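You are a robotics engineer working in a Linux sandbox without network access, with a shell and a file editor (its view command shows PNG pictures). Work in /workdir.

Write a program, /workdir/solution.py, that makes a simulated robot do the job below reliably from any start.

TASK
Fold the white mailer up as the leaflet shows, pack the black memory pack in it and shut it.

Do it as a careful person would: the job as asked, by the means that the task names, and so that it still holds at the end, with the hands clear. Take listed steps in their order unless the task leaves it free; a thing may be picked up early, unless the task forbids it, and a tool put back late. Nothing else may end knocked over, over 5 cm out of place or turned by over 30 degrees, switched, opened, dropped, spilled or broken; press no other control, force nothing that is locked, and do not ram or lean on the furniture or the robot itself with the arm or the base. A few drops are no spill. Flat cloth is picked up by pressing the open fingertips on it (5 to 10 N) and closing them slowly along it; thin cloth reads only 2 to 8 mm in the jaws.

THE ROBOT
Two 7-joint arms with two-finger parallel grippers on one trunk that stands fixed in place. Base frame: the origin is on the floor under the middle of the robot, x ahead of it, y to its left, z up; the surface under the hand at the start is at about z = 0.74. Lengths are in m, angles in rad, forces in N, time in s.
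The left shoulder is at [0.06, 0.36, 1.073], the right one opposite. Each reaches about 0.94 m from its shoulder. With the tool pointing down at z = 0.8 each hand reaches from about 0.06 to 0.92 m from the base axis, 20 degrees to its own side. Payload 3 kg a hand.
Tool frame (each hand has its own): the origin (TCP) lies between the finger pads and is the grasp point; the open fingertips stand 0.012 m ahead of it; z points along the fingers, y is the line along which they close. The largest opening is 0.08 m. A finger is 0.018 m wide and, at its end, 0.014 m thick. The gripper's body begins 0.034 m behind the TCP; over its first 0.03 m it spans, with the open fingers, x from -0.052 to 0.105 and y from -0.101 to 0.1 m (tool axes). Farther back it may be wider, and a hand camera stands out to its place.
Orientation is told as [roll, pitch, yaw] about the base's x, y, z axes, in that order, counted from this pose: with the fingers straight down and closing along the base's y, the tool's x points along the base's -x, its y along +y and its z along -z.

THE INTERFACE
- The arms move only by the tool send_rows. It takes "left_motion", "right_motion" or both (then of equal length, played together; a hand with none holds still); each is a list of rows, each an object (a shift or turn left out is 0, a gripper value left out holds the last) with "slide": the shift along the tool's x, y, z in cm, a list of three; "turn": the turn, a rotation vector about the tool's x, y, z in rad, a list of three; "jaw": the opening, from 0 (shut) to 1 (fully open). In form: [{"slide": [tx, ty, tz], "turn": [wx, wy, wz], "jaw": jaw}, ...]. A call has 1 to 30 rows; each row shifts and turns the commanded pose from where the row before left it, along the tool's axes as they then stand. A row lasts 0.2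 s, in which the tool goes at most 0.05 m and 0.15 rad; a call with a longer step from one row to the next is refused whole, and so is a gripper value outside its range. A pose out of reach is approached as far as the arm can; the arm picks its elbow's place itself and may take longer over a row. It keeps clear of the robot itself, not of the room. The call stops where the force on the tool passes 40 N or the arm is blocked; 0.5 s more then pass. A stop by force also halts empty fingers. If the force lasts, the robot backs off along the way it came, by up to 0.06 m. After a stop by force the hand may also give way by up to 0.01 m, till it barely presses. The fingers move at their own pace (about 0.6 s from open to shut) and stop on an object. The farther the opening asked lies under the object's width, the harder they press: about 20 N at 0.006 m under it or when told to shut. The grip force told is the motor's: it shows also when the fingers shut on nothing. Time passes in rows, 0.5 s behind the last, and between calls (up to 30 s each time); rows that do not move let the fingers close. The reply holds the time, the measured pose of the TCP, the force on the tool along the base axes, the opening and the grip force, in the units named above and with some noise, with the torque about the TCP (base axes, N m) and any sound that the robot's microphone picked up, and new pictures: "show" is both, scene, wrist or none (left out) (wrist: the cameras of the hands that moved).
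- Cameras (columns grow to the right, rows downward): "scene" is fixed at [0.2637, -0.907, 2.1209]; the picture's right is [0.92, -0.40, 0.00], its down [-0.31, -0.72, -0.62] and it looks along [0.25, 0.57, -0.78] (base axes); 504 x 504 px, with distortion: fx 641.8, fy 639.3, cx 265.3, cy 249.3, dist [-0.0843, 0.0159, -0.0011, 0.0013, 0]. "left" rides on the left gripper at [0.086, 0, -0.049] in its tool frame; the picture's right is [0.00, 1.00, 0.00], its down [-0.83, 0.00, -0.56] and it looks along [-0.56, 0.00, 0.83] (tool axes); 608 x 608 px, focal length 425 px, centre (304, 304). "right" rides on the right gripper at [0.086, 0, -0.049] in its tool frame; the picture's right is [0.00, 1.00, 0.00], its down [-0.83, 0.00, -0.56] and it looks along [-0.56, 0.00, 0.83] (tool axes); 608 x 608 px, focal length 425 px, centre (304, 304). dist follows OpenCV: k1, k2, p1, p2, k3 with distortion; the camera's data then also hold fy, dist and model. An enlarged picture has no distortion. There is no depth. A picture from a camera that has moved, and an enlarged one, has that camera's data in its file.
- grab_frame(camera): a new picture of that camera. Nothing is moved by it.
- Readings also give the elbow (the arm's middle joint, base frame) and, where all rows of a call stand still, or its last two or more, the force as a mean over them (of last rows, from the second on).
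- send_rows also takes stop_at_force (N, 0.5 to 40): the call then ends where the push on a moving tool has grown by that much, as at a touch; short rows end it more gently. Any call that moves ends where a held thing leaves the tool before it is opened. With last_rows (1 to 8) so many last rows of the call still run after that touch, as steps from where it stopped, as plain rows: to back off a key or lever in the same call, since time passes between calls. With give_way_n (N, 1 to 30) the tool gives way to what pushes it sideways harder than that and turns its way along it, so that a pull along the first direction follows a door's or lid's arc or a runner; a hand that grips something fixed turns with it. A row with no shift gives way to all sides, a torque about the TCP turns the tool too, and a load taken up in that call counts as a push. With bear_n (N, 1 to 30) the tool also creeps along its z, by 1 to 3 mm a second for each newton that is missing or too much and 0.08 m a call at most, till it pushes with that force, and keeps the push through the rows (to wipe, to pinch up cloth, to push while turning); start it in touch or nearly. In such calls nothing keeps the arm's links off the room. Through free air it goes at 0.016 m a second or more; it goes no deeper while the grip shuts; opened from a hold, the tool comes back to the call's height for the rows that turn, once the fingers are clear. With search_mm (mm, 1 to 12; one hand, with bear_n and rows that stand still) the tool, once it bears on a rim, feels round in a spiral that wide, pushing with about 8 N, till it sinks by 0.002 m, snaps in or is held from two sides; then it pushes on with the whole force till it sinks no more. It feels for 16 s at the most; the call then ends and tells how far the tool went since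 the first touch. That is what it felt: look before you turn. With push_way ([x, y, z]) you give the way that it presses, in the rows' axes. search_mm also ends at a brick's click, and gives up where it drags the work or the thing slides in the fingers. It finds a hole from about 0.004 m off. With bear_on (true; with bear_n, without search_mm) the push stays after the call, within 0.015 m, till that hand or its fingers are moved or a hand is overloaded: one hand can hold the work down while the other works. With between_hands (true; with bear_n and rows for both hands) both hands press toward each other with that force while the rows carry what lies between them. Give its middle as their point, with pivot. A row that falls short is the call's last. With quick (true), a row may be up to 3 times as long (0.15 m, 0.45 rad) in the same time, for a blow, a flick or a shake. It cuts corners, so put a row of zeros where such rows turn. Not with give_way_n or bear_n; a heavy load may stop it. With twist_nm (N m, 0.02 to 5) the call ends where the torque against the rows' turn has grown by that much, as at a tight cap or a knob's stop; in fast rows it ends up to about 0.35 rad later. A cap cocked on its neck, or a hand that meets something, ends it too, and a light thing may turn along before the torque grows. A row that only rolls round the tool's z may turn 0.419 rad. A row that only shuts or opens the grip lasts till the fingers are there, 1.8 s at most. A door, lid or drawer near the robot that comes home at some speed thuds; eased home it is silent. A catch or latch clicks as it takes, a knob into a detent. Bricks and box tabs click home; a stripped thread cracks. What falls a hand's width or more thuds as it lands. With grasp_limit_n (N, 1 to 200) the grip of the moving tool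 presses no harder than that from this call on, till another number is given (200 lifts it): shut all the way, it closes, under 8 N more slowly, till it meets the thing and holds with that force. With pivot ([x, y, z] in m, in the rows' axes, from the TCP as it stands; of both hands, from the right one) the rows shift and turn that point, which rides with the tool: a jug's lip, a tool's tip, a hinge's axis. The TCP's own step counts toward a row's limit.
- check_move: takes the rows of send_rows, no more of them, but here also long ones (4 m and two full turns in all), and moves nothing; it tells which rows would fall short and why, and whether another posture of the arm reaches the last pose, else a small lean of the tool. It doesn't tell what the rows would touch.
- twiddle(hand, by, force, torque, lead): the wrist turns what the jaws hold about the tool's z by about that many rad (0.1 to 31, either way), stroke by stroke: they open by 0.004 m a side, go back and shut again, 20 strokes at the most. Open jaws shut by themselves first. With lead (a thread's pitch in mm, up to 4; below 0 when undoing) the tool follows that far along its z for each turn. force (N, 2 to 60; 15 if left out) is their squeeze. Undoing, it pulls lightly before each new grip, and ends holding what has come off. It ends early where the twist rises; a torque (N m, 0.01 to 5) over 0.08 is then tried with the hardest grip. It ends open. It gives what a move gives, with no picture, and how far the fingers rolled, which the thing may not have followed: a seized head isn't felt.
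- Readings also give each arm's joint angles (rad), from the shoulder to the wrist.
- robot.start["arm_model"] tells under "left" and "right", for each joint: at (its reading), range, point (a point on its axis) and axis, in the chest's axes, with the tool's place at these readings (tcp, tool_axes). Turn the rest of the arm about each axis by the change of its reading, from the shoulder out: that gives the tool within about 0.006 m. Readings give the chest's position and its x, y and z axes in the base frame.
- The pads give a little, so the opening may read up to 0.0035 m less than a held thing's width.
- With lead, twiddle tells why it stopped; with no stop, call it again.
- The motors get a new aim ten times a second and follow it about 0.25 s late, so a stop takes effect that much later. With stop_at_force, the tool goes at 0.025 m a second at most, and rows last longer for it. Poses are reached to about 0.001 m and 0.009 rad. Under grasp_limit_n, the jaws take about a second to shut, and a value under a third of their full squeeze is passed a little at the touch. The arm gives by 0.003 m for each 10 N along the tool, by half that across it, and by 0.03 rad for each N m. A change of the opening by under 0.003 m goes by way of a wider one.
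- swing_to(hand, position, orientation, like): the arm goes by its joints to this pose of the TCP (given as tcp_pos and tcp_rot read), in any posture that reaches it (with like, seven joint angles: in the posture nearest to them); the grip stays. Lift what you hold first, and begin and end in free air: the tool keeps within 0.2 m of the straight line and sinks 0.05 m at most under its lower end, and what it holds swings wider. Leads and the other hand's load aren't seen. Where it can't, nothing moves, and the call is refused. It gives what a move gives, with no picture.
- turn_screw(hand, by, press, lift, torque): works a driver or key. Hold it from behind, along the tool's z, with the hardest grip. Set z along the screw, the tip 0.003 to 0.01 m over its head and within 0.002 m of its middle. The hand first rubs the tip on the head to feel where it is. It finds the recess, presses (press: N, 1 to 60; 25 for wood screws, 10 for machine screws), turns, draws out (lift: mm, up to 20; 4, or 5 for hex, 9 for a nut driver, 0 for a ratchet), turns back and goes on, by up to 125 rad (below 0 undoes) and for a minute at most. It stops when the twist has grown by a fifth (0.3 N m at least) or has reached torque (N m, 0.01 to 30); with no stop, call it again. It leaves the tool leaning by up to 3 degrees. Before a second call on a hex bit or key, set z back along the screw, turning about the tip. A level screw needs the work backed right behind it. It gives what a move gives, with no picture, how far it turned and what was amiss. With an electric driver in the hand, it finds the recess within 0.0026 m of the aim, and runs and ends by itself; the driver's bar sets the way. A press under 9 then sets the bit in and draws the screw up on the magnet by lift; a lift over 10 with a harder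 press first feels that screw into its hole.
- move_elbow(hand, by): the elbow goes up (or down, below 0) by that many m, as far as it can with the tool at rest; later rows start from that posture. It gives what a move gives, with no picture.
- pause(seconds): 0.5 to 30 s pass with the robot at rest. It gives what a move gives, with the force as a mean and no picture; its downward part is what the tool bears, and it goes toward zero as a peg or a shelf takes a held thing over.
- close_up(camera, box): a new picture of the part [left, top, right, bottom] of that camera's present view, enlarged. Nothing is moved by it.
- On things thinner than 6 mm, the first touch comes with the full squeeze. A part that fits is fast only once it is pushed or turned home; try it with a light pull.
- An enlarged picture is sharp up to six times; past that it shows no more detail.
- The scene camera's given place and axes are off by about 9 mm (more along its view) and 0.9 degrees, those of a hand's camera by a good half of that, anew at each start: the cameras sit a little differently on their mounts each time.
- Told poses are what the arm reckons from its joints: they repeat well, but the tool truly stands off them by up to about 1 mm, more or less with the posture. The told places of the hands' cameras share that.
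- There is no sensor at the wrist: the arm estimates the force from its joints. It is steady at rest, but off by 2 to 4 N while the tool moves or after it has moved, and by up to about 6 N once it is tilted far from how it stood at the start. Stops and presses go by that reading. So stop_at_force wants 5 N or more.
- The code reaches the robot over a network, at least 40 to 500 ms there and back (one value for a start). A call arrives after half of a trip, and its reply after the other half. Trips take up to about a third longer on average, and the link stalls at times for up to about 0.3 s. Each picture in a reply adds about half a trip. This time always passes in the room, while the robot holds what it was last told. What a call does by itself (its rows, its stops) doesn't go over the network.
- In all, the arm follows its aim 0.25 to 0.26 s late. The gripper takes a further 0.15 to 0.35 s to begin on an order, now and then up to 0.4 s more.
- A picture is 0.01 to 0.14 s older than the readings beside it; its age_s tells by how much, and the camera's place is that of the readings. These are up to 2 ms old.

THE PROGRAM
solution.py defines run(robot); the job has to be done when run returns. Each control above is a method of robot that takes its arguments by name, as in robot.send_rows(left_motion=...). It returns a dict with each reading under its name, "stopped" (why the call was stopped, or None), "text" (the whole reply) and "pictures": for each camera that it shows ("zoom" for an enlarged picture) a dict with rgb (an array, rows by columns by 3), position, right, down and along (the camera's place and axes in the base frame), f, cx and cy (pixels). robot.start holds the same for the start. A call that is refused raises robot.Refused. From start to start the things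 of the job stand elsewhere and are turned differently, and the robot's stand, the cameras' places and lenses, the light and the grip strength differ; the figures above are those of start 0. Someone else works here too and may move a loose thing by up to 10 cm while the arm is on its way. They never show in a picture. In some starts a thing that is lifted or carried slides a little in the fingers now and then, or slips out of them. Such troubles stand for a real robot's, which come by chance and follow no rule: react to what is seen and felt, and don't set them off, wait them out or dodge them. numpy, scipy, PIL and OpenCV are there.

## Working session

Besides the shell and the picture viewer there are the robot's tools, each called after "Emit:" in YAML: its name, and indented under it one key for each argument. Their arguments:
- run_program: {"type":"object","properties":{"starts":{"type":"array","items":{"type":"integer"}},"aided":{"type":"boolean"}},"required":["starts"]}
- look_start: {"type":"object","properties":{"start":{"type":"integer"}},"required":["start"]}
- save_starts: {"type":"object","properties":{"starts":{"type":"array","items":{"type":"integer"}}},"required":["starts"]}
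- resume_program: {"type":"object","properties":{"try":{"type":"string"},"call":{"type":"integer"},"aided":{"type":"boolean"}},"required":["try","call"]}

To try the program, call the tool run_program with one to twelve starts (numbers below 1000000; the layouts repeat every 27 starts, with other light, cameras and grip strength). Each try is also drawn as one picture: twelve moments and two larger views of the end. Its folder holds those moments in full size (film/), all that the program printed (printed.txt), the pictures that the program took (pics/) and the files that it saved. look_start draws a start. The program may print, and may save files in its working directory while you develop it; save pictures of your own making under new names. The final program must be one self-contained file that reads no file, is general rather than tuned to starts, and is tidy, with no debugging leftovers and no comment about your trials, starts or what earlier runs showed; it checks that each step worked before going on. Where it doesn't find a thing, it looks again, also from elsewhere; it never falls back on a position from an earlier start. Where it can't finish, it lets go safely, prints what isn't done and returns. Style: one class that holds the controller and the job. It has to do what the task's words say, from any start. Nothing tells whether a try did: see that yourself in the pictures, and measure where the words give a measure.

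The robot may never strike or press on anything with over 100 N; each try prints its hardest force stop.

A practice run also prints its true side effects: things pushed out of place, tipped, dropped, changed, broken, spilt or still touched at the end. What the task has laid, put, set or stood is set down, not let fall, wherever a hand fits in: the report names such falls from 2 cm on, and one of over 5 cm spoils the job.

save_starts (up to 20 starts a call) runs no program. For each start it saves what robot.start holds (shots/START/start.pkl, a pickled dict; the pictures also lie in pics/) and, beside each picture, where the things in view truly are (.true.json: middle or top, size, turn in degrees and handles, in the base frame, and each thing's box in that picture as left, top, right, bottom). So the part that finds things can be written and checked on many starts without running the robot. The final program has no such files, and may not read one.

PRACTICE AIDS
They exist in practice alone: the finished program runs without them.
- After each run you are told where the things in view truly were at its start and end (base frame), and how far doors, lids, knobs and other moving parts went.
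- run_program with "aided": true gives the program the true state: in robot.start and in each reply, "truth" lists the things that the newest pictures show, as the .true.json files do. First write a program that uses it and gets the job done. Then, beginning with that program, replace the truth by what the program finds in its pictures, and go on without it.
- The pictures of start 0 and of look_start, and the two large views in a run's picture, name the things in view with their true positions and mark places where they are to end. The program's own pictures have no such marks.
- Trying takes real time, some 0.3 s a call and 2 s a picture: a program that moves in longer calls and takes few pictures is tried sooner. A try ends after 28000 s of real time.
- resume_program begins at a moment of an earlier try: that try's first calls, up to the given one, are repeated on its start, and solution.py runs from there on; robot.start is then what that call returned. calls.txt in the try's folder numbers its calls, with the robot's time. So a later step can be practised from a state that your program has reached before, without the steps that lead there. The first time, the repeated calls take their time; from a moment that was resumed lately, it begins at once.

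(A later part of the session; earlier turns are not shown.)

```bash
cd /workdir && cat mk.sh && wc -l src/*.py && cat src/0head.py src/1ctl.py
```

```text
#!/bin/bash
# mk.sh [python statements with g=Dev(robot)] -> dev solution.py ; mk.sh final -> clean solution.py
cd /workdir
if [ "$1" = final ]; then cat src/*.py > solution.py; else
python3 - "$1" <<'P'
import sys,glob
b=sys.argv[1] or 'g.run()'
open('solution.py','w').write(''.join(open(f).read() for f in sorted(glob.glob('src/*.py')))+open('dev.py').read().replace('STATELIST',open('statelist.txt').read()).replace('BODY',b.replace('\n','\n        ')))
P
fi
python3 -c "import ast;ast.parse(open('/workdir/solution.py').read())"
  146 src/0head.py
  174 src/1ctl.py
  251 src/2see.py
  256 src/3place.py
  321 src/4fold.py
   98 src/5job.py
 1246 total
"""Fold the white mailer up, pack the black memory pack in it and shut it.

Lengths are in mm and angles in degrees. The mailer's frame has its origin under the middle of the
bottom panel, u along the long side, v toward the lid and z up. One hand works (A) while the other
holds (B). The steps are written for a right-hand worker; with side = -1 they run mirrored.
"""
import re

import cv2
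import numpy as np
from scipy.spatial.transform import Rotation

TABLE = 740.0
CARD = 3.0
TIP = 12.1
CORNER = 8.7
CAMERA = (86, 0, -49)
FINGERS_DOWN = np.diag([-1.0, 1.0, -1.0])
PACK_HEIGHT = 26.0
CELL = 4.0
HANDS = ('left', 'right')
YAW_FRONT, YAW_BACK, YAW_SIDES, YAW_LID = -168, -135, -90, -180
CORNER_PAIRS = (((146.3, 54), (-146.3, -54)), ((146.3, -54), (-146.3, 54)),
                ((146.3, -54), (-82.5, 213)), ((-146.3, -54), (82.5, 213)))


def sin(a):
    return np.sin(np.radians(a))


def cos(a):
    return np.cos(np.radians(a))


def wrap(a, period=360):
    return (a + period / 2) % period - period / 2


def heading(v):
    return np.degrees(np.arctan2(v[1], v[0]))


def turned(vector):
    """Rotation matrix of a rotation vector in degrees."""
    return cv2.Rodrigues(np.radians(np.array(vector, float)))[0]


def twist(pose):
    """Rotation vector of a pose, in degrees."""
    return Rotation.from_matrix(pose[:3, :3]).as_rotvec(degrees=True)


def frame(point, rotation):
    pose = np.eye(4)
    pose[:3, :3], pose[:3, 3] = rotation, point
    return pose


def shifted(pose, x=0, y=0, z=0):
    return frame((x, y, z), np.eye(3)) @ pose


def on_table(x, y, yaw):
    return frame((x, y, TABLE), turned((0, 0, yaw)))


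def carried(pose, points):
    return np.asarray(points, float) @ pose[:3, :3].T + pose[:3, 3]


def hand(point, camera, lean_u=0, lean_v=0, at=(0, 0, TIP)):
    """Tool pose with its point `at` on `point`, its camera side toward the heading `camera`
    and its top leaning toward +u and +v."""
    rotation = turned((-lean_v, lean_u, 0)) @ turned((0, 0, camera - 180)) @ FINGERS_DOWN
    return frame(np.array(point, float) - rotation @ np.array(at, float), rotation)


def tips(first, second, lean=0):
    """Tool pose with one corner of each fingertip on a point, leaning toward the camera side."""
    first, second = np.array(first, float), np.array(second, float)
    y = (second - first) / np.linalg.norm(second - first)
    z = y * y[2] - (0, 0, 1)
    z /= np.linalg.norm(z)
    rotation = np.c_[np.cross(y, z), y, z] @ turned((0, -lean, 0))
    return frame((first + second) / 2 - rotation @ (-CORNER, 0, TIP), rotation)


def die_cut():
    """The flat mailer: panel -> (parent, point on its crease, way out from the crease, outline).
    Panels at +u are marked +, those at -u are marked -."""
    def rectangle(u0, u1, v0, v1):
        return np.array([(u0, v0), (u1, v0), (u1, v1), (u0, v1)], float)

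    ear = np.array([(90, 59.5), (139, 59.5), (142.7, 63.5), (142.7, 92), (117.5, 106), (90, 107.7)])
    wing = np.array([(82, 112.5), (89, 113.2), (96.2, 117), (104.5, 124.2), (111.8, 133.2), (116.8, 141),
                     (126, 158.2), (126, 197.5), (82.8, 213)])
    tuck = np.array([(77.2, 219.2)] + [(56.2 + 21 * cos(a), 245 + 21 * sin(a)) for a in range(0, 91, 18)])
    inner = np.array([(153.2, -54), (205, -51), (205, 51), (153.2, 54)])
    panels = {
        'bottom': (None, None, None, rectangle(-93.2, 93.2, -56.5, 56.5)),
        'front': ('bottom', (0, -56.5), (0, -1), rectangle(-90.5, 90.5, -109.5, -56.5)),
        'back': ('bottom', (0, 56.5), (0, 1), rectangle(-90.5, 90.5, 56.5, 109.6)),
        'lid': ('back', (0, 109.6), (0, 1), rectangle(-82.5, 82.5, 109.6, 219.2)),
        'tuck': ('lid', (0, 219.2), (0, 1), np.r_[tuck, tuck[::-1] * (-1, 1)])}
    for mark, s in (('+', 1), ('-', -1)):
        for name, parent, u, outline in (
                ('front ear', 'front', 90, ear * (1, -1)),
                ('back ear', 'back', 90, ear),
                ('outer', 'bottom', 93.2, rectangle(93.2, 146.3, -58.2, 58.2)),
                ('top', 'outer+', 146.3, rectangle(146.3, 153.2, -54, 54)),
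                ('inner', 'top+', 153.2, inner),
                ('wing', 'lid', 82, wing)):
            panels[name + mark] = (parent.replace('+', mark), (s * u, 0), (s, 0), outline * (s, 1))
    return panels


def within(outline, points, margin=0.0):
    """Which of the points lie within the convex hull of an outline."""
    hull = cv2.convexHull(outline.astype(np.float32))[:, 0]
    along = np.roll(hull, -1, axis=0) - hull
    inward = np.c_[-along[:, 1], along[:, 0]] / np.linalg.norm(along, axis=1)[:, None]
    return (points @ inward.T - (hull * inward).sum(axis=1) > -margin).all(axis=-1)


def rims():
    """Points round all panels: the panel's number, the flat place, the way out, and whether the card is cut there."""
    numbers, points, ways = [], [], []
    for number, (*_, outline) in enumerate(PANELS.values()):
        sense = np.sign(cv2.contourArea(outline.astype(np.float32), True))
        for a, b in zip(outline, np.roll(outline, -1, axis=0)):
            length = np.linalg.norm(b - a)
            count = int(length // 4.5)
            numbers += [number] * count
            points += [a + (b - a) * (i + 0.5) / count for i in range(count)]
            ways += [(b - a)[::-1] * (sense, -sense) / length] * count
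    numbers, points, ways = np.array(numbers), np.array(points), np.array(ways)
    joined = [within(outline, points + 0.3 * ways) & (numbers != number) & ('wing' not in name or np.abs(points[:, 0]) < 83)
              for number, (name, (*_, outline)) in enumerate(PANELS.items())]
    return numbers, points, ways, ~np.any(joined, axis=0)


PANELS = die_cut()
RIM_PANEL, RIM_POINT, RIM_WAY, RIM_CUT = rims()


class MailerJob:
    """The two-arm controller, the seeing and the job."""

    def __init__(self, robot):
        self.robot = robot
        self.read = dict(robot.start)
        self.mounts = {name: np.zeros(6) for name in HANDS}
        self.offsets = {name: np.zeros(3) for name in HANDS}
        self.aims = {name: self.measured(name) for name in HANDS}
        self.place = np.zeros(3)
        self.folds = dict.fromkeys(PANELS, 0.0)
        self.site = None
        self.table_edge = None
        self.lid_room = None
        self.side = 1
        self.clicks = 0
        self.doubted = False
        self.deadline = self.read['clock'] + 2400

    # ------------------------------------------------------------------ moving, in the base frame

    def measured(self, name):
        rotation = Rotation.from_euler('xyz', self.read[name + '_tcp_rot']).as_matrix() @ FINGERS_DOWN
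        return frame(np.array(self.read[name + '_tcp_pos']) * 1000 + self.offsets[name], rotation)

    def opening(self, name):
        return self.read[name + '_opening'] * 1000

    def call(self, control, **arguments):
        if self.read['clock'] > self.deadline:
            self.deadline += 600
            raise TimeoutError('it takes too long')
        try:
            reply = getattr(self.robot, control)(**arguments)
        except self.robot.Refused as refusal:
            raise RuntimeError(f'a move was refused: {refusal}') from None
        self.read.update(reply)
        self.clicks += sum(line.count('click') for line in reply['text'].split('\n') if 'heard' in line)
        return reply

    def wait(self, seconds):
        self.call('pause', seconds=seconds)

    def send(self, poses, jaws, **options):
        """One call that leads the hands through these poses, a row for each."""
        motions = {}
        for name, path in poses.items():
            motions[name + '_motion'] = rows = []
            for start, end in zip([self.aims[name], *path], path):
                move = np.linalg.inv(start) @ end
                rows.append({'slide': (move[:3, 3] / 10).tolist(), 'turn': np.radians(twist(move)).tolist()})
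                if jaws.get(name) is not None:
                    rows[-1]['jaw'] = float(jaws[name]) / 80
        reply = self.call('send_rows', **motions, **options)
        short = 'out of reach' in reply['text']
        for name, path in poses.items():
            self.aims[name] = self.measured(name) if reply['stopped'] or short else path[-1]
        return reply['stopped'], short

    def follow(self, paths, jaws=None, step=40, turn=7, carrying=False, tries=6, **options):
        """Lead the hands through their poses together, by rows of at most `step` mm and `turn` degrees.
        Tells whether they got there: a touch asked for, or losing what is carried, ends it early.
        After a mere jolt, the holder bears on again and the move goes on."""
        dense = {name: [self.aims[name]] for name in paths}
        for i in range(max(map(len, paths.values()))):
            legs = {name: (dense[name][-1], np.linalg.inv(dense[name][-1]) @ path[min(i, len(path) - 1)])
                    for name, path in paths.items()}
            count = int(np.ceil(max(max(np.linalg.norm(move[:3, 3]) / step, np.linalg.norm(twist(move)) / turn, 1) - 1e-6
                                    for _, move in legs.values())))
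            for name, (start, move) in legs.items():
                dense[name] += [start @ frame(move[:3, 3] * share, turned(twist(move) * share))
                                for share in np.arange(1, count + 1) / count]
        for first in range(1, len(next(iter(dense.values()))), 30):
            still = {name: (self.aims[name], self.read[name + '_force'][2]) for name in HANDS if name not in paths}
            stopped, short = self.send({name: path[first:first + 30] for name, path in dense.items()}, jaws or {}, **options)
            if short:
                raise RuntimeError('a pose was out of reach')
            if not stopped:
                continue
            for name, (aim, push) in still.items():
                if np.linalg.norm((aim - self.measured(name))[:3, 3]) > 1.5 and self.read[name + '_force'][2] < push - 4:
                    self.aims[name] = self.measured(name)
                    self.follow({name: [aim]}, step=3, tries=2)
            force = re.search(r'passed its limit\D*(\d+)', stopped)
            if not force and ('stop_at_force' in options or carrying):
                return False
            if tries == 0 or (force and int(force.group(1)) > 40):
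                raise RuntimeError(f'a move was stopped: {stopped}')
            done = first + int(re.search(r'row (\d+)', stopped + ' row 1').group(1)) - 1
            rest = {name: path[done:] for name, path in dense.items()}
            return self.follow(rest, jaws, step, turn, carrying, tries - 1, **options)
        return True

    @staticmethod
    def lean_and_roll(name, pose):
        """Place, lean and roll of a pose. The roll is counted so that it never passes the wrist's stop."""
        top = -pose[:3, 2]
        axis = np.cross((0, 0, 1), top)
        lean = axis / max(np.linalg.norm(axis), 1e-9) * np.degrees(np.arccos(np.clip(top[2], -1, 1)))
        mirror = 1 if name == 'right' else -1
        stop = heading((pose[0, 3] - 60, mirror * pose[1, 3] + 360)) + 45
        roll = mirror * heading(turned(-lean) @ pose[:3, 0])
        return np.r_[pose[:3, 3], lean, mirror * ((roll - stop) % 360 + stop)]

    def swing(self, paths, jaws=None, carrying=False):
        """Travel through free air, rolling the wrists round their free side."""
        length = max(map(len, paths.values()))
        stations = {name: np.array([self.lean_and_roll(name, pose)
                                    for pose in [self.aims[name], *path, *[path[-1]] * (length - len(path))]])
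                    for name, path in paths.items()}
        dense = {name: [] for name in paths}
        for i in range(length):
            legs = [path[i + 1] - path[i] for path in stations.values()]
            count = int(np.ceil(max(max(np.linalg.norm(leg[:3]) / 45, np.linalg.norm(leg[3:]) / 7.5, 1) for leg in legs)))
            for name, path in stations.items():
                dense[name] += [frame(q[:3], turned(q[3:6]) @ turned((0, 0, q[6] - 180)) @ FINGERS_DOWN)
                                for q in np.linspace(path[i], path[i + 1], count + 1)[1:]]
        return self.follow(dense, jaws, step=48, turn=8.4, carrying=carrying)

    def straighten(self, name):
        """In free air: bring an elbow that has wandered back over the line from shoulder to hand."""
        angles = self.read[name + '_joint angles']
        if abs(angles[2]) > 0.2:
            pose = shifted(self.aims[name], *-self.offsets[name])
            wrist = carried(pose, (0, 0, -210))
            azimuth = np.radians(heading((wrist[0] - 60, 360 + wrist[1] * (1 if name == 'right' else -1))))
            self.call('swing_to', hand=name, position=(pose[:3, 3] / 1000).tolist(),
                      orientation=Rotation.from_matrix(pose[:3, :3] @ FINGERS_DOWN).as_euler('xyz').tolist(),
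                      like=[azimuth, 0.1, 0, angles[3], 0, angles[5], angles[6]])

    def raised(self, name, height):
        pose = self.aims[name]
        return shifted(pose, z=max(0, TABLE + height - pose[2, 3]))

    def standby(self, name):
        """Where a hand waits, well to its own side of the work."""
        middle = self.place[1] if self.site is None else self.site[1]
        if name == 'left':
            return hand((470, middle + 360, TABLE + 260), 160)
        return hand((470, max(middle - 330, -560), TABLE + 260), 200)

    # ------------------------------------------------------------------ moving, in the mailer's frame

    def hand_of(self, role):
        return 'right' if (role == 'A') == (self.side > 0) else 'left'

    def in_room(self, pose):
        return on_table(*self.place) @ np.diag([self.side, 1, 1, 1.0]) @ pose @ np.diag([1, self.side, 1, 1.0])

    def aim(self, role):
        pose = np.linalg.inv(on_table(*self.place)) @ self.aims[self.hand_of(role)]
        return np.diag([self.side, 1, 1, 1.0]) @ pose @ np.diag([1, self.side, 1, 1.0])

    def force(self, role):
        return np.array(self.read[self.hand_of(role) + '_force']) @ on_table(*self.place)[:3, :3] * (self.side, 1, 1)

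    def go(self, role, *poses, jaw=None, **options):
        name = self.hand_of(role)
        return self.follow({name: [self.in_room(pose) for pose in poses]}, {name: jaw}, **options)

    def travel(self, role, *poses, jaw=None, carrying=False):
        name = self.hand_of(role)
        return self.swing({name: [self.in_room(pose) for pose in poses]}, {name: jaw}, carrying)

    def grip(self, role, jaw, rows=4):
        self.go(role, *[self.aim(role)] * rows, jaw=jaw, grasp_limit_n=200)

    def press(self, role, pose, newtons):
        """Come down on a touching pose and bear on it with no sideways load."""
        self.go(role, shifted(pose, z=3), step=20)
        free = self.force(role)
        self.go(role, shifted(pose, z=-0.29 * newtons), step=2)
        for _ in range(2):
            x, y, z = self.force(role) - free
            self.go(role, shifted(self.aim(role), x / 5, y / 5, (z - newtons) / 2.6), step=2)
```

```bash
cd /workdir && cat src/4fold.py
```

```text
    # ------------------------------------------------------------------ holding the mailer

    def pinch(self, u=-58, lean=22, z=26, bear=0):
        """The holder takes the front wall and bears down by so many mm."""
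        def at(height, aside=0):
            return hand((u + aside, -58, height), 180, -lean)

        self.travel('B', shifted(at(200, -25), y=-30), at(110, -25), at(75, -5), jaw=28)
        self.confirm_place()
        self.go('B', at(z), step=20)
        self.grip('B', 0, 5)
        if not 1.2 < self.opening(self.hand_of('B')) < 7:
            raise RuntimeError('the front wall is not in the jaws')
        if bear:
            self.go('B', at(z - bear), step=2)

    def unpinch(self):
        self.grip('B', 30, 3)
        self.go('B', shifted(self.aim('B'), -10, 0, 50), step=25)
        self.travel('B', shifted(self.aim('B'), -15, -25, 60))

    def slide_to(self, goal):
        """The holder takes the front wall and slides the mailer to a new place."""
        self.pinch(-10, 5, 34)
        name, start = self.hand_of('B'), self.place
        way = np.r_[goal[:2] - start[:2], wrap(goal[2] - start[2])]
        hold = np.linalg.inv(on_table(*start)) @ self.aims[name]
        count = int(max(np.linalg.norm(way[:2]) / 8, abs(way[2]) / 3)) + 2
        if self.follow({name: [on_table(*start + way * share) @ hold for share in np.linspace(0, 1, count)[1:]]},
                       carrying=True):
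            self.place = start + way
        else:
            now = self.aims[name] @ np.linalg.inv(hold)
            self.place = np.r_[now[:2, 3], heading(now[:, 0])]
        self.unpinch()

    # ------------------------------------------------------------------ folding

    def raise_front_wall(self, overfold=148):
        """One fingertip lifts the edge by friction while only the back is held, and the other gets under it.
        Then the holder takes the bottom down; both tips push the wall over and hold it, so that it
        springs back to upright."""
        def both(v1, z1, v2, z2, lean=0):
            return tips((28, v1, z1), (-28, v2, z2), lean)

        def arc(angle, lean=20, under=0):
            reach, slope = 53 - under, max(angle, 90 - lean)
            v = -56.5 - reach * cos(angle) + sin(angle) + 8 * cos(slope)
            z = 1.5 + reach * sin(angle) + cos(angle) - 8 * sin(slope)
            return both(v, z, v, z, lean)

        def hold(v):
            return hand((0, v, CARD), 90, 0, 25, at=(CORNER, 0, TIP))

        ready = both(-120, 0, -120, 0)
        self.travel('A', shifted(ready, 0, -80, 200), jaw=44)
        self.travel('B', shifted(hold(64), 0, 20, 130), shifted(hold(64), z=40), jaw=80)
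        self.confirm_place()
        self.press('B', hold(64), 15)
        self.travel('A', shifted(ready, 0, -30, 130), shifted(ready, z=40))
        self.go('A', both(-116, 8, -120, 8), both(-114, 0.5, -119, 1.5), step=10)
        self.go('A', both(-112, -0.4, -117, 1), both(-106, -0.4, -111.5, 1), step=1.5)
        self.go('A', *[both(-106 + 0.06 * z, z, -111.5, 1 + 0.1 * z) for z in (1.5, 3, 5, 7, 9)],
                *[both(-105.4, 9, v, 2) for v in (-109.5, -107.5, -106, -104.8)],
                both(-105, 4.5, -104.6, 4.5), both(-102.2, 8, -102.2, 8, 14), both(-99.2, 14, -99.2, 14, 27), step=3, turn=3)
        self.go('B', shifted(hold(62), z=0.5), shifted(hold(12), z=0.5), step=4)
        self.go('B', shifted(hold(12), z=-6), step=2)
        self.go('A', arc(26, 27, 3), arc(35, 24, 2), arc(45, 20, 1), step=3, turn=2.3)
        self.go('A', *[arc(angle) for angle in (*range(52, 101, 8), *range(92, 35, -12))], step=12)
        self.go('B', shifted(self.aim('B'), z=12), shifted(hold(46), z=8), step=20)
        self.press('B', hold(46), 13)
        self.go('A', *[arc(angle) for angle in range(50, 121, 7)],
                *[arc(angle, 50 - angle / 4) for angle in np.linspace(124, overfold, 8)], step=8)
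        self.wait(8)
        self.go('A', *[arc(angle, 12, -2) for angle in np.linspace(overfold, 85, 8)],
                shifted(arc(85, 12), 0, -15, 40), step=15)
        self.go('B', shifted(self.aim('B'), z=60), step=20)
        self.folds.update({'front': 85, 'front ear+': -7, 'front ear-': -7})

    def raise_back_wall(self, overfold=160):
        """Lift the lid by its far edge, push it upright, slide down it and push the back wall over."""
        def both(v1, z1, v2, z2, lean=0):
            return tips((-28, v1, z1), (28, v2, z2), lean)

        def arc(angle, reach, lean):
            v, z = 56.5 + reach * cos(angle) + 1.5 * sin(angle), 1.5 + reach * sin(angle) - 1.5 * cos(angle)
            return both(v, z, v, z, lean)

        hold, ready = hand((-170, 0, CARD), 180, -20, 0, at=(CORNER, 0, TIP)), both(280, 0, 280, 0)
        self.travel('A', shifted(ready, z=160), shifted(ready, z=50), jaw=44)
        self.travel('B', shifted(hold, z=160), shifted(hold, z=40), jaw=80)
        self.confirm_place()
        self.press('B', hold, 17)
        self.go('A', both(275, 8, 277, 8), both(272, 1, 277, 1.5), step=20)
        self.go('A', both(269, -0.5, 276, 1), both(263, -0.7, 270, 1), step=1.5)
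        self.go('A', *[both(263 - 0.16 * z, z, 270 - 0.16 * z, 1.2 + 0.22 * z) for z in np.arange(2.5, 28, 2.5)])
        self.go('A', *[both(258.5 + 0.3 * k, 27.5, 265.5 - 1.5 * k, 7) for k in range(1, 6)])
        self.go('A', both(258, 8, 258, 8), both(254, 10, 254, 10, 14), both(250, 14, 250, 14, 27), step=4, turn=4)
        self.go('A', *[arc(angle, 194 + angle / 10, 27) for angle in (7, 12, 18, 25, 33, 42, 51, 60)], step=20)
        self.go('A', *[arc(angle, 198, 28) for angle in range(68, 101, 8)], step=32)
        self.go('A', arc(105, 175, 28), arc(109, 140, 27), arc(113, 90, 24), arc(118, 42, 21), step=12)
        self.go('A', *[arc(angle, 42, 51 - angle / 4) for angle in np.linspace(122, overfold, 10)], step=4)
        self.wait(8)
        self.go('A', arc(140, 42, 15), arc(120, 42, 25), arc(100, 42, 28), arc(85, 42, 28),
                shifted(arc(85, 42, 28), y=45), step=12)
        self.travel('A', shifted(self.aim('A'), 60, 20, 50), hand((260, 100, 130), 20, 10))
        self.go('B', shifted(hold, z=60), step=20)
        self.folds.update({'back': 85, 'back ear+': -13, 'back ear-': -13})

    def fold_ears(self):
        """Both ears on the worker's side, with the inner finger of the open hand.
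        Toward the end the hand leans outward, to keep its wrist clear of the holder's."""
        def finger(u, v, camera, lean=32, z=24, outward=0):
            return hand((u, v, z), camera, lean * cos(camera) + outward, lean * sin(camera), at=(0, 50, TIP))

        def on_ear(end, angle):
            off = 1.5 + 9 * abs(cos(angle)) + 10 * abs(sin(angle))
            u, v = 90 + 38 * cos(angle) + off * sin(angle), 56.5 - 38 * sin(angle) + off * cos(angle)
            return finger(u, v + 2, -90, 24, 34, 13) if end == 'back' else finger(u, -v, -90, 0, 22)

        self.pinch(bear=3)
        self.travel('A', shifted(on_ear('front', -40), 40, 0, 160), shifted(on_ear('front', -40), z=90),
                    on_ear('front', -40), jaw=80)
        self.go('A', *[on_ear('front', angle) for angle in np.linspace(-25, 152, 12)], step=15)
        self.wait(6)
        self.go('A', *[on_ear('front', angle) for angle in (120, 100, 80, 60)], step=25)
        self.travel('A', finger(170, 10, -45, 20), finger(172, 88, 0), finger(129, 88, 0))
        self.go('A', finger(130, 70, 0), finger(132, 56, 0), finger(131, 46, -10), finger(128, 39, -35),
                finger(122, 32, -60, 30, 27, 2), finger(113, 25, -80, 28, 31, 7), finger(101, 20, -90, 26, 34, 12), step=12)
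        self.go('A', *[on_ear('back', angle) for angle in np.linspace(100, 157, 5)], step=10)
        self.wait(6)
        self.go('A', *[on_ear('back', angle) for angle in (120, 100, 80)],
                hand((190, 0, 35), -90, 5, -15), hand((215, -10, 60), -90), step=25)
        self.unpinch()
        self.folds.update({self.own('front ear'): 88, self.own('back ear'): 86})

    def raise_side_flap(self):
        """Lift the flap by its far edge and push it up against the ears."""
        def both(u1, z1, u2, z2, lean=0, v=0):
            return tips((u1, v, z1), (u2, v - 30, z2), lean)

        def arc(angle, reach, lean, v=0):
            u, z = 93.2 + reach * cos(angle), reach * sin(angle)
            return both(u, z, u, z, lean, v)

        self.pinch(bear=6)
        self.travel('A', both(235, 160, 240, 160), both(235, 70, 240, 70), both(218, 12, 224, 12), jaw=18)
        self.go('A', both(211, 1.5, 218, 2), step=20)
        self.go('A', both(208, -0.2, 215, 1.2), both(200.5, -0.4, 208.5, 1.2), step=1.5)
        self.go('A', *[both(200.5 - 0.25 * z, z, 208.5 - 0.25 * z, 1.2 + 0.12 * z) for z in range(2, 15, 2)])
        self.go('A', *[both(197 + 0.4 * k, 14, 205 - 1.4 * k, 3) for k in range(1, 6)])
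        self.go('A', arc(3, 105, 0), arc(6, 103, 10), arc(10, 102, 20), arc(18, 100, 25), step=4, turn=4)
        self.go('A', arc(30, 99, 27, -2), arc(45, 98, 27, -9), arc(60, 97, 27, -20), step=10)
        self.go('A', arc(72, 96, 30, -28), arc(82, 95, 33, -32), step=10)
        self.wait(3)
        self.go('A', arc(60, 97, 27, -28), arc(40, 99, 27, -24), arc(30, 135, 20, -16), step=25)
        self.unpinch()
        self.folds.update({self.own('outer'): 41})

    @staticmethod
    def astride(u, z, lean=0, gap=44):
        """The worker's pose with its inner fingertip here and the other one out toward +u."""
        return hand((u, -4, z), -90, lean, 0, at=(0, gap / 2, TIP))

    def roll_inner_wall(self):
        """Push the flap up and roll its end over the ears, with the inner finger."""
        finger = self.astride
        self.travel('A', finger(240, 200, 5), finger(235, 85, 10), finger(205, 55, 15), finger(190, 62, 15), jaw=44)
        self.go('A', finger(170, 66, 17), finger(150, 76, 20), finger(125, 86, 20), finger(108, 90, 20), step=8)
        self.go('A', finger(92, 89, 20), finger(78, 84, 20), finger(66, 76, 20), step=5)
        self.go('A', finger(58, 66, 20), finger(54, 56, 20), finger(53, 44, 15), finger(52, 32, 8),
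                finger(52, 24, 3), finger(52, 17), step=4)

    def gather_side_wall(self):
        """A wall that has sprung open is creased already: the outer finger sets it up and keeps it so,
        while the inner one turns its end down."""
        def outer(u, z, lean=42, gap=80):
            return self.astride(u - gap * cos(lean), z + gap * sin(lean), lean, gap)

        self.travel('A', outer(270, 170, 20), outer(195, 95), outer(180, 28), jaw=80)
        self.go('A', outer(124, 26), outer(107, 29), outer(97, 32), step=6)
        for z, gap in ((34, 68), (38, 56), (42, 44)):
            self.go('A', *[outer(97, z, 42, gap)] * 2, jaw=gap, step=4)
        self.go('A', *[outer(94.3, z, lean, 44) for z, lean in ((42, 42), (36, 30), (30, 20), (23, 10), (17, 0))], step=4)

    def lock_side_wall(self):
        """Shut the jaws on the double wall and bear on its top with the hand. A squeeze brings the tabs over
        their slots; as it eases, they slide in and click."""
        for gap in (34, 24, 16, 11):
            self.go('A', *[self.astride(95.2 - gap, 17, 0, gap)] * 2, jaw=gap, step=3)
            if self.opening(self.hand_of('A')) > gap + 12:
                raise RuntimeError('the inner wall is caught')
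        self.go('A', self.astride(84.2, 5, 0, 11), step=2.5)
        for _ in range(3):
            self.grip('A', 0)
            self.go('A', *[self.astride(85.2, 1, 0, 9)] * 6, step=2, grasp_limit_n=3)
            if self.clicks >= 2:
                break
            self.go('A', self.astride(85.2, 14, 0, 9), step=2.5)
        self.grip('A', 40)
        self.go('A', self.astride(85, 66, 0, 9), step=20)

    def press_wall_home(self):
        """Press the top of the double wall down with the fingertips."""
        def above(z):
            return hand((89.5, -4, z), -90)

        self.travel('A', above(max(66, self.aim('A')[2, 3] - TIP)), above(66))
        self.grip('A', 0, 3)
        self.press('A', above(56.5), 33)
        self.go('A', above(60), above(90), hand((130, -30, 110), -90, 10), step=30)

    def build_side_wall(self):
        self.pinch(bear=6)
        if self.folds[self.own('outer')] < 75:
            self.clicks = 0
            if self.folds[self.own('top')] < 20:
                self.roll_inner_wall()
            else:
                self.gather_side_wall()
            self.lock_side_wall()
        self.press_wall_home()
        self.unpinch()
        self.folds.update({self.own(name): 90 for name in ('outer', 'top', 'inner', 'front ear', 'back ear')},
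                          front=90, back=89)

    def fold_wing(self):
        """Sweep the lid's wing round with one finger and squeeze it against the lid."""
        def finger(u, v, gap=42, lean=68, z=120):
            return hand((u, v, z), 0, lean, 0, at=(-CORNER, gap / 2, TIP))

        self.pinch(-10, 5, 34, bear=5)
        self.travel('A', finger(210, 0, 42, 20, 200), finger(190, 20, 42, 40, 130), finger(160, 86), finger(113, 86), jaw=42)
        self.go('A', finger(113, 58), finger(110, 44), finger(102, 34), step=8)
        self.go('A', finger(92, 29), finger(83, 27), finger(70, 26), step=6)
        self.go('A', *[finger(62, 26, 36)] * 2, jaw=36, step=5)
        self.go('A', *[finger(52, 30, 30)] * 2, jaw=30, step=6)
        self.go('A', *[finger(52, 45, 15)] * 3, jaw=15, step=5)
        self.wait(7)
        self.go('A', *[finger(56, 12, 56)] * 4, jaw=56, step=8)
        self.go('A', *[finger(58, -2, 78)] * 3, jaw=78, step=8)
        self.go('A', finger(100, -2, 78), finger(150, -2, 78), step=20)
        self.travel('A', hand((220, -30, 140), -45, 20))
        self.unpinch()
        self.folds[self.own('wing')] = 92

    @staticmethod
    def on_tuck(lid, tuck, along, off):
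        """A point off the tuck flap's outer face, with the lid and the flap folded by these angles."""
        way = lid + tuck
        return (0, 56.5 - 109.6 * sin(lid) - along * sin(way) + off * cos(way),
                54.6 + 109.6 * cos(lid) + along * cos(way) + off * sin(way))

    def back_up(self):
        """The holder stands behind the back wall, so that the mailer can't slide away."""
        def behind(v, z, lean=66):
            return hand((0, v, z), -90, 0, lean, at=(CORNER, 0, TIP))

        self.travel('B', behind(230, 230, 10), behind(190, 130, 30), behind(150, 80), behind(85, 48), jaw=80)
        self.confirm_place()
        self.go('B', behind(58, 48), step=8)

    def crease_tuck_flap(self):
        """Pinch the flap and turn it about its crease."""
        take = hand((0, 44, 184), 180, 0, -36)
        self.travel('A', shifted(take, 0, -110, 70), shifted(take, *-70 * take[:3, 2]), jaw=80)
        self.go('A', take, step=20)
        self.grip('A', 0, 5)
        if not 1.2 < self.opening(self.hand_of('A')) < 9:
            raise RuntimeError('the tuck flap is not in the jaws')
        self.go('A', *[hand(self.on_tuck(-angle / 15, angle, 20, 0), 180, 0, angle / 15 - angle)
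                       for angle in np.linspace(40, 95, 12)])
        self.wait(6)
        self.grip('A', 80)
        self.go('A', shifted(self.aim('A'), 0, -45, 15), step=25)
        self.folds['tuck'] = 56

    def shut_lid(self):
        """One finger bends the tuck flap in, the other closes on the lid. Held so, the flap is swung in
        behind the front wall; then the lid is pressed home."""
        def steer(lid, tuck, lean, gap=64, give=3):
            tilt = min(lid + tuck - lean, 90)
            point = self.on_tuck(lid, tuck, 33 - 11.5 * sin(tilt), 1.5 - give + 11.5 * cos(tilt))
            return hand(point, 180, 0, -lean, at=(0, -gap / 2, TIP))

        def on_lid(lid, lean, gap):
            point = (0, 56.5 - 91 * sin(lid) + 1.5 * cos(lid), 54.6 + 91 * cos(lid) + 1.5 * sin(lid))
            return hand(point, 180, 0, -lean, at=(0, gap / 2, TIP))

        lid, tuck = self.folds['lid'], self.folds['tuck']
        if lid < 25:
            path = [steer(0, 52, 34, give=0), steer(6, 68, 33, give=1), steer(13, 82, 30, give=2),
                    steer(22, 94, 26), steer(34, 103, 20)]
        else:
            path = [steer(lid, tuck - 5, 30, give=0), steer(lid - 5, tuck + 15, 27), steer(46, 98, 22)]
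        self.travel('A', shifted(path[0], 0, -30, 45), shifted(path[0], z=16), jaw=64)
        self.go('A', *path, steer(44, 108, 19), step=8)
        for gap in (52, 42, 34, 28, 22):
            self.go('A', *[steer(44, 110, 19, max(gap, 24))] * 2, jaw=gap, step=4)
        self.go('A', *[steer(lid, 110, lid - 25, 24) for lid in range(48, 73, 3)], step=6)
        self.go('A', on_lid(74, 36, 26), jaw=26, step=4)
        self.go('A', on_lid(76, 22, 31), on_lid(77, 10, 31), jaw=31, step=4)
        self.go('A', *[on_lid(78, 10, 60)] * 3, jaw=60)
        self.go('A', *[on_lid(lid, 10, 60) for lid in (80, 85, 90, 93)], step=3)
        self.wait(8)
        self.go('A', shifted(self.aim('A'), z=60), step=15)

    def close_up(self):
        if self.folds['lid'] > 25 and self.folds['tuck'] < 35:
            raise RuntimeError('the tuck flap has been bent back')
        self.back_up()
        if self.folds['tuck'] < 35:
            self.crease_tuck_flap()
        self.shut_lid()
        self.go('B', shifted(self.aim('B'), 0, 50, 50), step=15)
        self.folds.update(lid=90, tuck=90)

    def own(self, panel):
        """The name of this panel on the worker's side."""
        return panel + ('+' if self.side > 0 else '-')
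```

```bash
cd /workdir && cat src/5job.py
```

```text
    # ------------------------------------------------------------------ the job

    def let_go(self):
        """Set down what is carried, loosen the grips and draw the hands out along their fingers, the worker first."""
        for role in 'AB':
            name = self.hand_of(role)
            if self.aims[name][2, 3] > TABLE + 230:
                continue
            try:
                if name == 'left' and self.holds_pack() and self.read['left_finger_force'] > 5:
                    self.follow({name: [shifted(self.aims[name], z=TABLE + 8 - self.aims[name][2, 3])]},
                                step=4, stop_at_force=6)
                self.grip(role, min(self.opening(name) + 20, 80))
                self.follow({name: [self.aims[name] @ frame((0, 0, -70), np.eye(3))]}, step=10)
                self.swing({name: [shifted(self.raised(name, 120), y=50 if name == 'left' else -50), self.standby(name)]})
                self.straighten(name)
            except RuntimeError as trouble:
                print(f'Drawing the {name} hand back: {trouble}.')

    def achieve(self, what, side, action, done, states=(), free=()):
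        """Do a step, look at the result and repeat the step if it did not work."""
        for _ in range(4):
            self.side, before = side, dict(self.folds)
            try:
                action()
            except RuntimeError as trouble:
                print(f'{what}: {trouble}.')
                self.let_go()
            self.inspect([{}, *states] + [before] * (before != self.folds), free)
            if done():
                return
        raise RuntimeError(f'{what} did not work')

    def bring_to(self, yaw):
        goal = np.r_[self.site, yaw]
        if yaw == YAW_BACK:
            goal[0] = min(goal[0], self.lid_room)
        if yaw == YAW_LID:
            goal[0] = max(goal[0], self.table_edge + 105)
        if not self.is_at(goal):
            self.achieve('Turning the mailer', 1, lambda: self.slide_to(goal), lambda: self.is_at(goal))

    def pack_is_in(self):
        self.swing({'right': [self.standby('right')]})
        self.swing({'left': [self.viewpoint((*self.place[:2], TABLE), 150, 22, 340)]})
        pack = self.find_pack(self.look('left'), CARD)
        return pack is not None and np.linalg.norm(pack[:2] - self.place[:2]) < 45

    def make_walls_and_ears(self):
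        self.achieve('Raising the front wall', -1, self.raise_front_wall,
                     lambda: self.folds['front'] > 72, [{'front': 45}], ['front'])
        self.bring_to(YAW_BACK)
        self.achieve('Raising the back wall', 1, self.raise_back_wall,
                     lambda: self.folds['back'] > 72, [{'back': 45}], ['back'])
        self.bring_to(YAW_SIDES)
        for side, mark in ((1, '+'), (-1, '-')):
            ears = ['front ear' + mark, 'back ear' + mark]
            self.achieve('Folding the ears in', side, self.fold_ears,
                         lambda: min(self.folds[ear] for ear in ears) > 77, [{ear: 0} for ear in ears], ears)

    def make_side(self, side, mark):
        outer, top, _ = wall = ['outer' + mark, 'top' + mark, 'inner' + mark]
        if self.folds[outer] < 25:
            self.achieve('Raising a side flap', side, self.raise_side_flap, lambda: self.folds[outer] > 25, [], [outer])
        self.achieve('Building a side wall', side, self.build_side_wall,
                     lambda: self.folds[outer] > 82 and self.folds[top] > 60 and self.clicks >= 2,
                     [dict(zip(wall, angles)) for angles in ((41, 0, 0), (45, 42, 62), (90, 90, 90))], [outer])

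    def pack_and_shut(self):
        self.achieve('Putting the pack in', -1, self.put_pack_in, self.pack_is_in)
        self.inspect()
        for side, wing in ((1, 'wing+'), (-1, 'wing-')):
            self.achieve('Folding a wing in', side, self.fold_wing, lambda: self.folds[wing] > 75, [{wing: 50}], [wing])
        self.bring_to(YAW_LID)
        self.achieve('Shutting the lid', -1, self.close_up, lambda: self.folds['lid'] > 85,
                     [{'lid': 55, 'tuck': 60}, {'lid': 58, 'tuck': 0}], ['lid'])

    def work(self):
        self.survey()
        self.park_pack()
        self.lay_out()
        self.make_walls_and_ears()
        self.make_side(-1, '-')
        self.make_side(1, '+')
        self.pack_and_shut()

    def run(self):
        try:
            self.work()
            print('The mailer is folded, packed and shut.')
        except (RuntimeError, TimeoutError) as trouble:
            print(f'The job is not done: {trouble}.')
        self.let_go()


def run(robot):
    MailerJob(robot).run()
```

```bash
cd /workdir && ./mk.sh && grep -n "77, \[" solution.py | head; tail -30 solution.py; nproc
```

```text
1208:                         lambda: min(self.folds[ear] for ear in ears) > 77, [{ear: 0} for ear in ears], ears)
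    def load(s,d):
        for k,v in d.items(): setattr(s,k,{a:np.array(b) if isinstance(b,list) else b for a,b in v.items()} if isinstance(v,dict) else np.array(v) if isinstance(v,list) else v)
        s.aims={h:s.measured(h) for h in HANDS}
    def resume(s,*keys):
        best=min(((abs(t-s.read['clock']),d) for t,d in STATES),key=lambda e:e[0]); s.load(best[1]); print('resumed',best[0],best[1]['n'])
    def calibrate(s):
        s.shares=[]; s.free=(); ok=super().calibrate(); s.bias=s.place-np.r_[np.array(s.th['white mailer']['centre'][:2])*1000,0] if 'white mailer' in s.th else s.bias; print('[%d] cal'%s.n,ok,s.shares,s.offsets['left'],s.true()); return ok
    def choose_site(s,v): super().choose_site(v); print('site',s.site,'edge',s.table_edge,'lid',s.lid_room)
    def support(s,*a,**k):
        r=super().support(*a,**k)
        if 'unhidden' in k: print('   confirm[%d] r%d w%d'%(s.n,*r),a[1]-s.place)
        return r
    def find_pack(s,*a):
        p=super().find_pack(*a); t=s.th.get('black memory pack'); print('   [%d] pack'%s.n,p,'' if t is None or p is None else 'err %s'%np.r_[p[:2]-np.array(t['centre'][:2])*1000,wrap(p[2]-t['yaw'],180)]); return p
    def achieve(s,what,*a,**k): s.what=what; return super().achieve(what,*a,**k)
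TR=open('trace.txt','w'); ST=open('states.txt','w')
def run(robot):
    g=Dev(robot)
    try:
        g.run()
    except Exception: print(traceback.format_exc()[-900:])
PEEK=()
_go=Dev.go
def _pk(s,*a,**k):
    r=_go(s,*a,**k); f=traceback.extract_stack()[-2]
    if f.name in PEEK: s.peek('%s:%d'%(f.name,f.lineno))
    return r
Dev.go=_pk

STATES=[(540.0, {'n': 241, 'place': [547.2669631558451, -216.79788274786634, -90.28103365027455], 'folds': {'bottom': 0.0, 'front': 86.25907090152138, 'back': 79.79850385262083, 'lid': 0.0, 'tuck': 0.0, 'front ear+': 89.6067145394557, 'back ear+': 81.70818496266027, 'outer+': 0.0, 'top+': 0.0, 'inner+': 0.0, 'wing+': 0.0, 'front ear-': 87.95057770501296, 'back ear-': 86.48784225070204, 'outer-': 42.82889278553762, 'top-': 0.0, 'inner-': 0.0, 'wing-': 0.0}, 'mounts': {'left': [-0.8646968562864076, 0.8850327529786008, -3.000764441867235, 0.22066839373239708, 0.09977692805981955, 0.07288455196543453], 'right': [1.7590012395425587, 2.3696990177098245, 0.7115939173750231, -0.016262978111574112, 0.23619697262982384, -0.05955007979096983]}, 'offsets': {'left': [-1.7053144200147585, 0.5500670320716949, 0.0], 'right': [0.0, 0.0, 0.0]}, 'bias': [-0.30908240601797843, 0.12844176702822097, -168.63352466125377], 'site': [550.0, -213.0], 'table_edge': 326.0, 'lid_room': 569.0}), (583.9, {'n': 258, 'place': [506.5938637287709, -65.74784322224986, -91.26254382320516], 'folds': {'bottom': 0.0, 'front': 86.93620752757012, 'back': 79.92287836067692, 'lid': 0.0, 'tuck': 0.0, 'front ear+': 84.16464667132824, 'back ear+': 84.35670576108396, 'outer+': 0.0, 'top+': 0.0, 'inner+': 0.0, 'wing+': 0.0, 'front ear-': 91.49202731110942, 'back ear-': 82.09886640337177, 'outer-': 42.18420932375285, 'top-': 0.0, 'inner-': 0.0, 'wing-': 0.0}, 'mounts': {'left': [-0.4762582764458974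, 0.8320258303943178, -8.053796572730612, -0.31503806245702026, 0.09823688250098747, 0.05104329227544259], 'right': [0.5463421544855379, -2.821070816216011, -7.491685828935606, 0.4089263382271366, -0.0524412077526205, -0.15811355181092357]}, 'offsets': {'left': [3.0309202554377634, 1.2410894713300848, 0.0], 'right': [0.0, 0.0, 0.0]}, 'bias': [1.9314226174621467, -0.17522294856510712, -168.0512598630508], 'site': [511.0, -65.0], 'table_edge': 374.0, 'lid_room': 585.0}), (480.0, {'n': 239, 'place': [553.1503004143885, -212.77208115435022, -88.45562455216628], 'folds': {'bottom': 0.0, 'front': 85.23590041829493, 'back': 79.76869397068064, 'lid': 0.0, 'tuck': 0.0, 'front ear+': 89.04470277963983, 'back ear+': 80.3652136644662, 'outer+': 0.0, 'top+': 0.0, 'inner+': 0.0, 'wing+': 0.0, 'front ear-': 85.03309632778337, 'back ear-': 83.79709791474946, 'outer-': 41.87146413119049, 'top-': 0.0, 'inner-': 0.0, 'wing-': 0.0}, 'mounts': {'left': [-1.0741659919614663, 3.5614717976244963, -10.118580655609145, 0.2592012592491171, -0.5864449037714647, -0.19360864630008595], 'right': [3.615191967486102, -1.824342224082104, 4.976596435696958, 0.3292873084206661, 0.3323897282743267, 0.09867128170933309]}, 'offsets': {'left': [-0.926187301506161, -2.1152598617194656, 0.0], 'right': [0.0, 0.0, 0.0]}, 'bias': [-1.0242703889610993, -1.0837037531563283, -169.654558102017], 'site': [555.0, -213.0], 'table_edge': 470.0, 'lid_room': 649.0})]
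2
```

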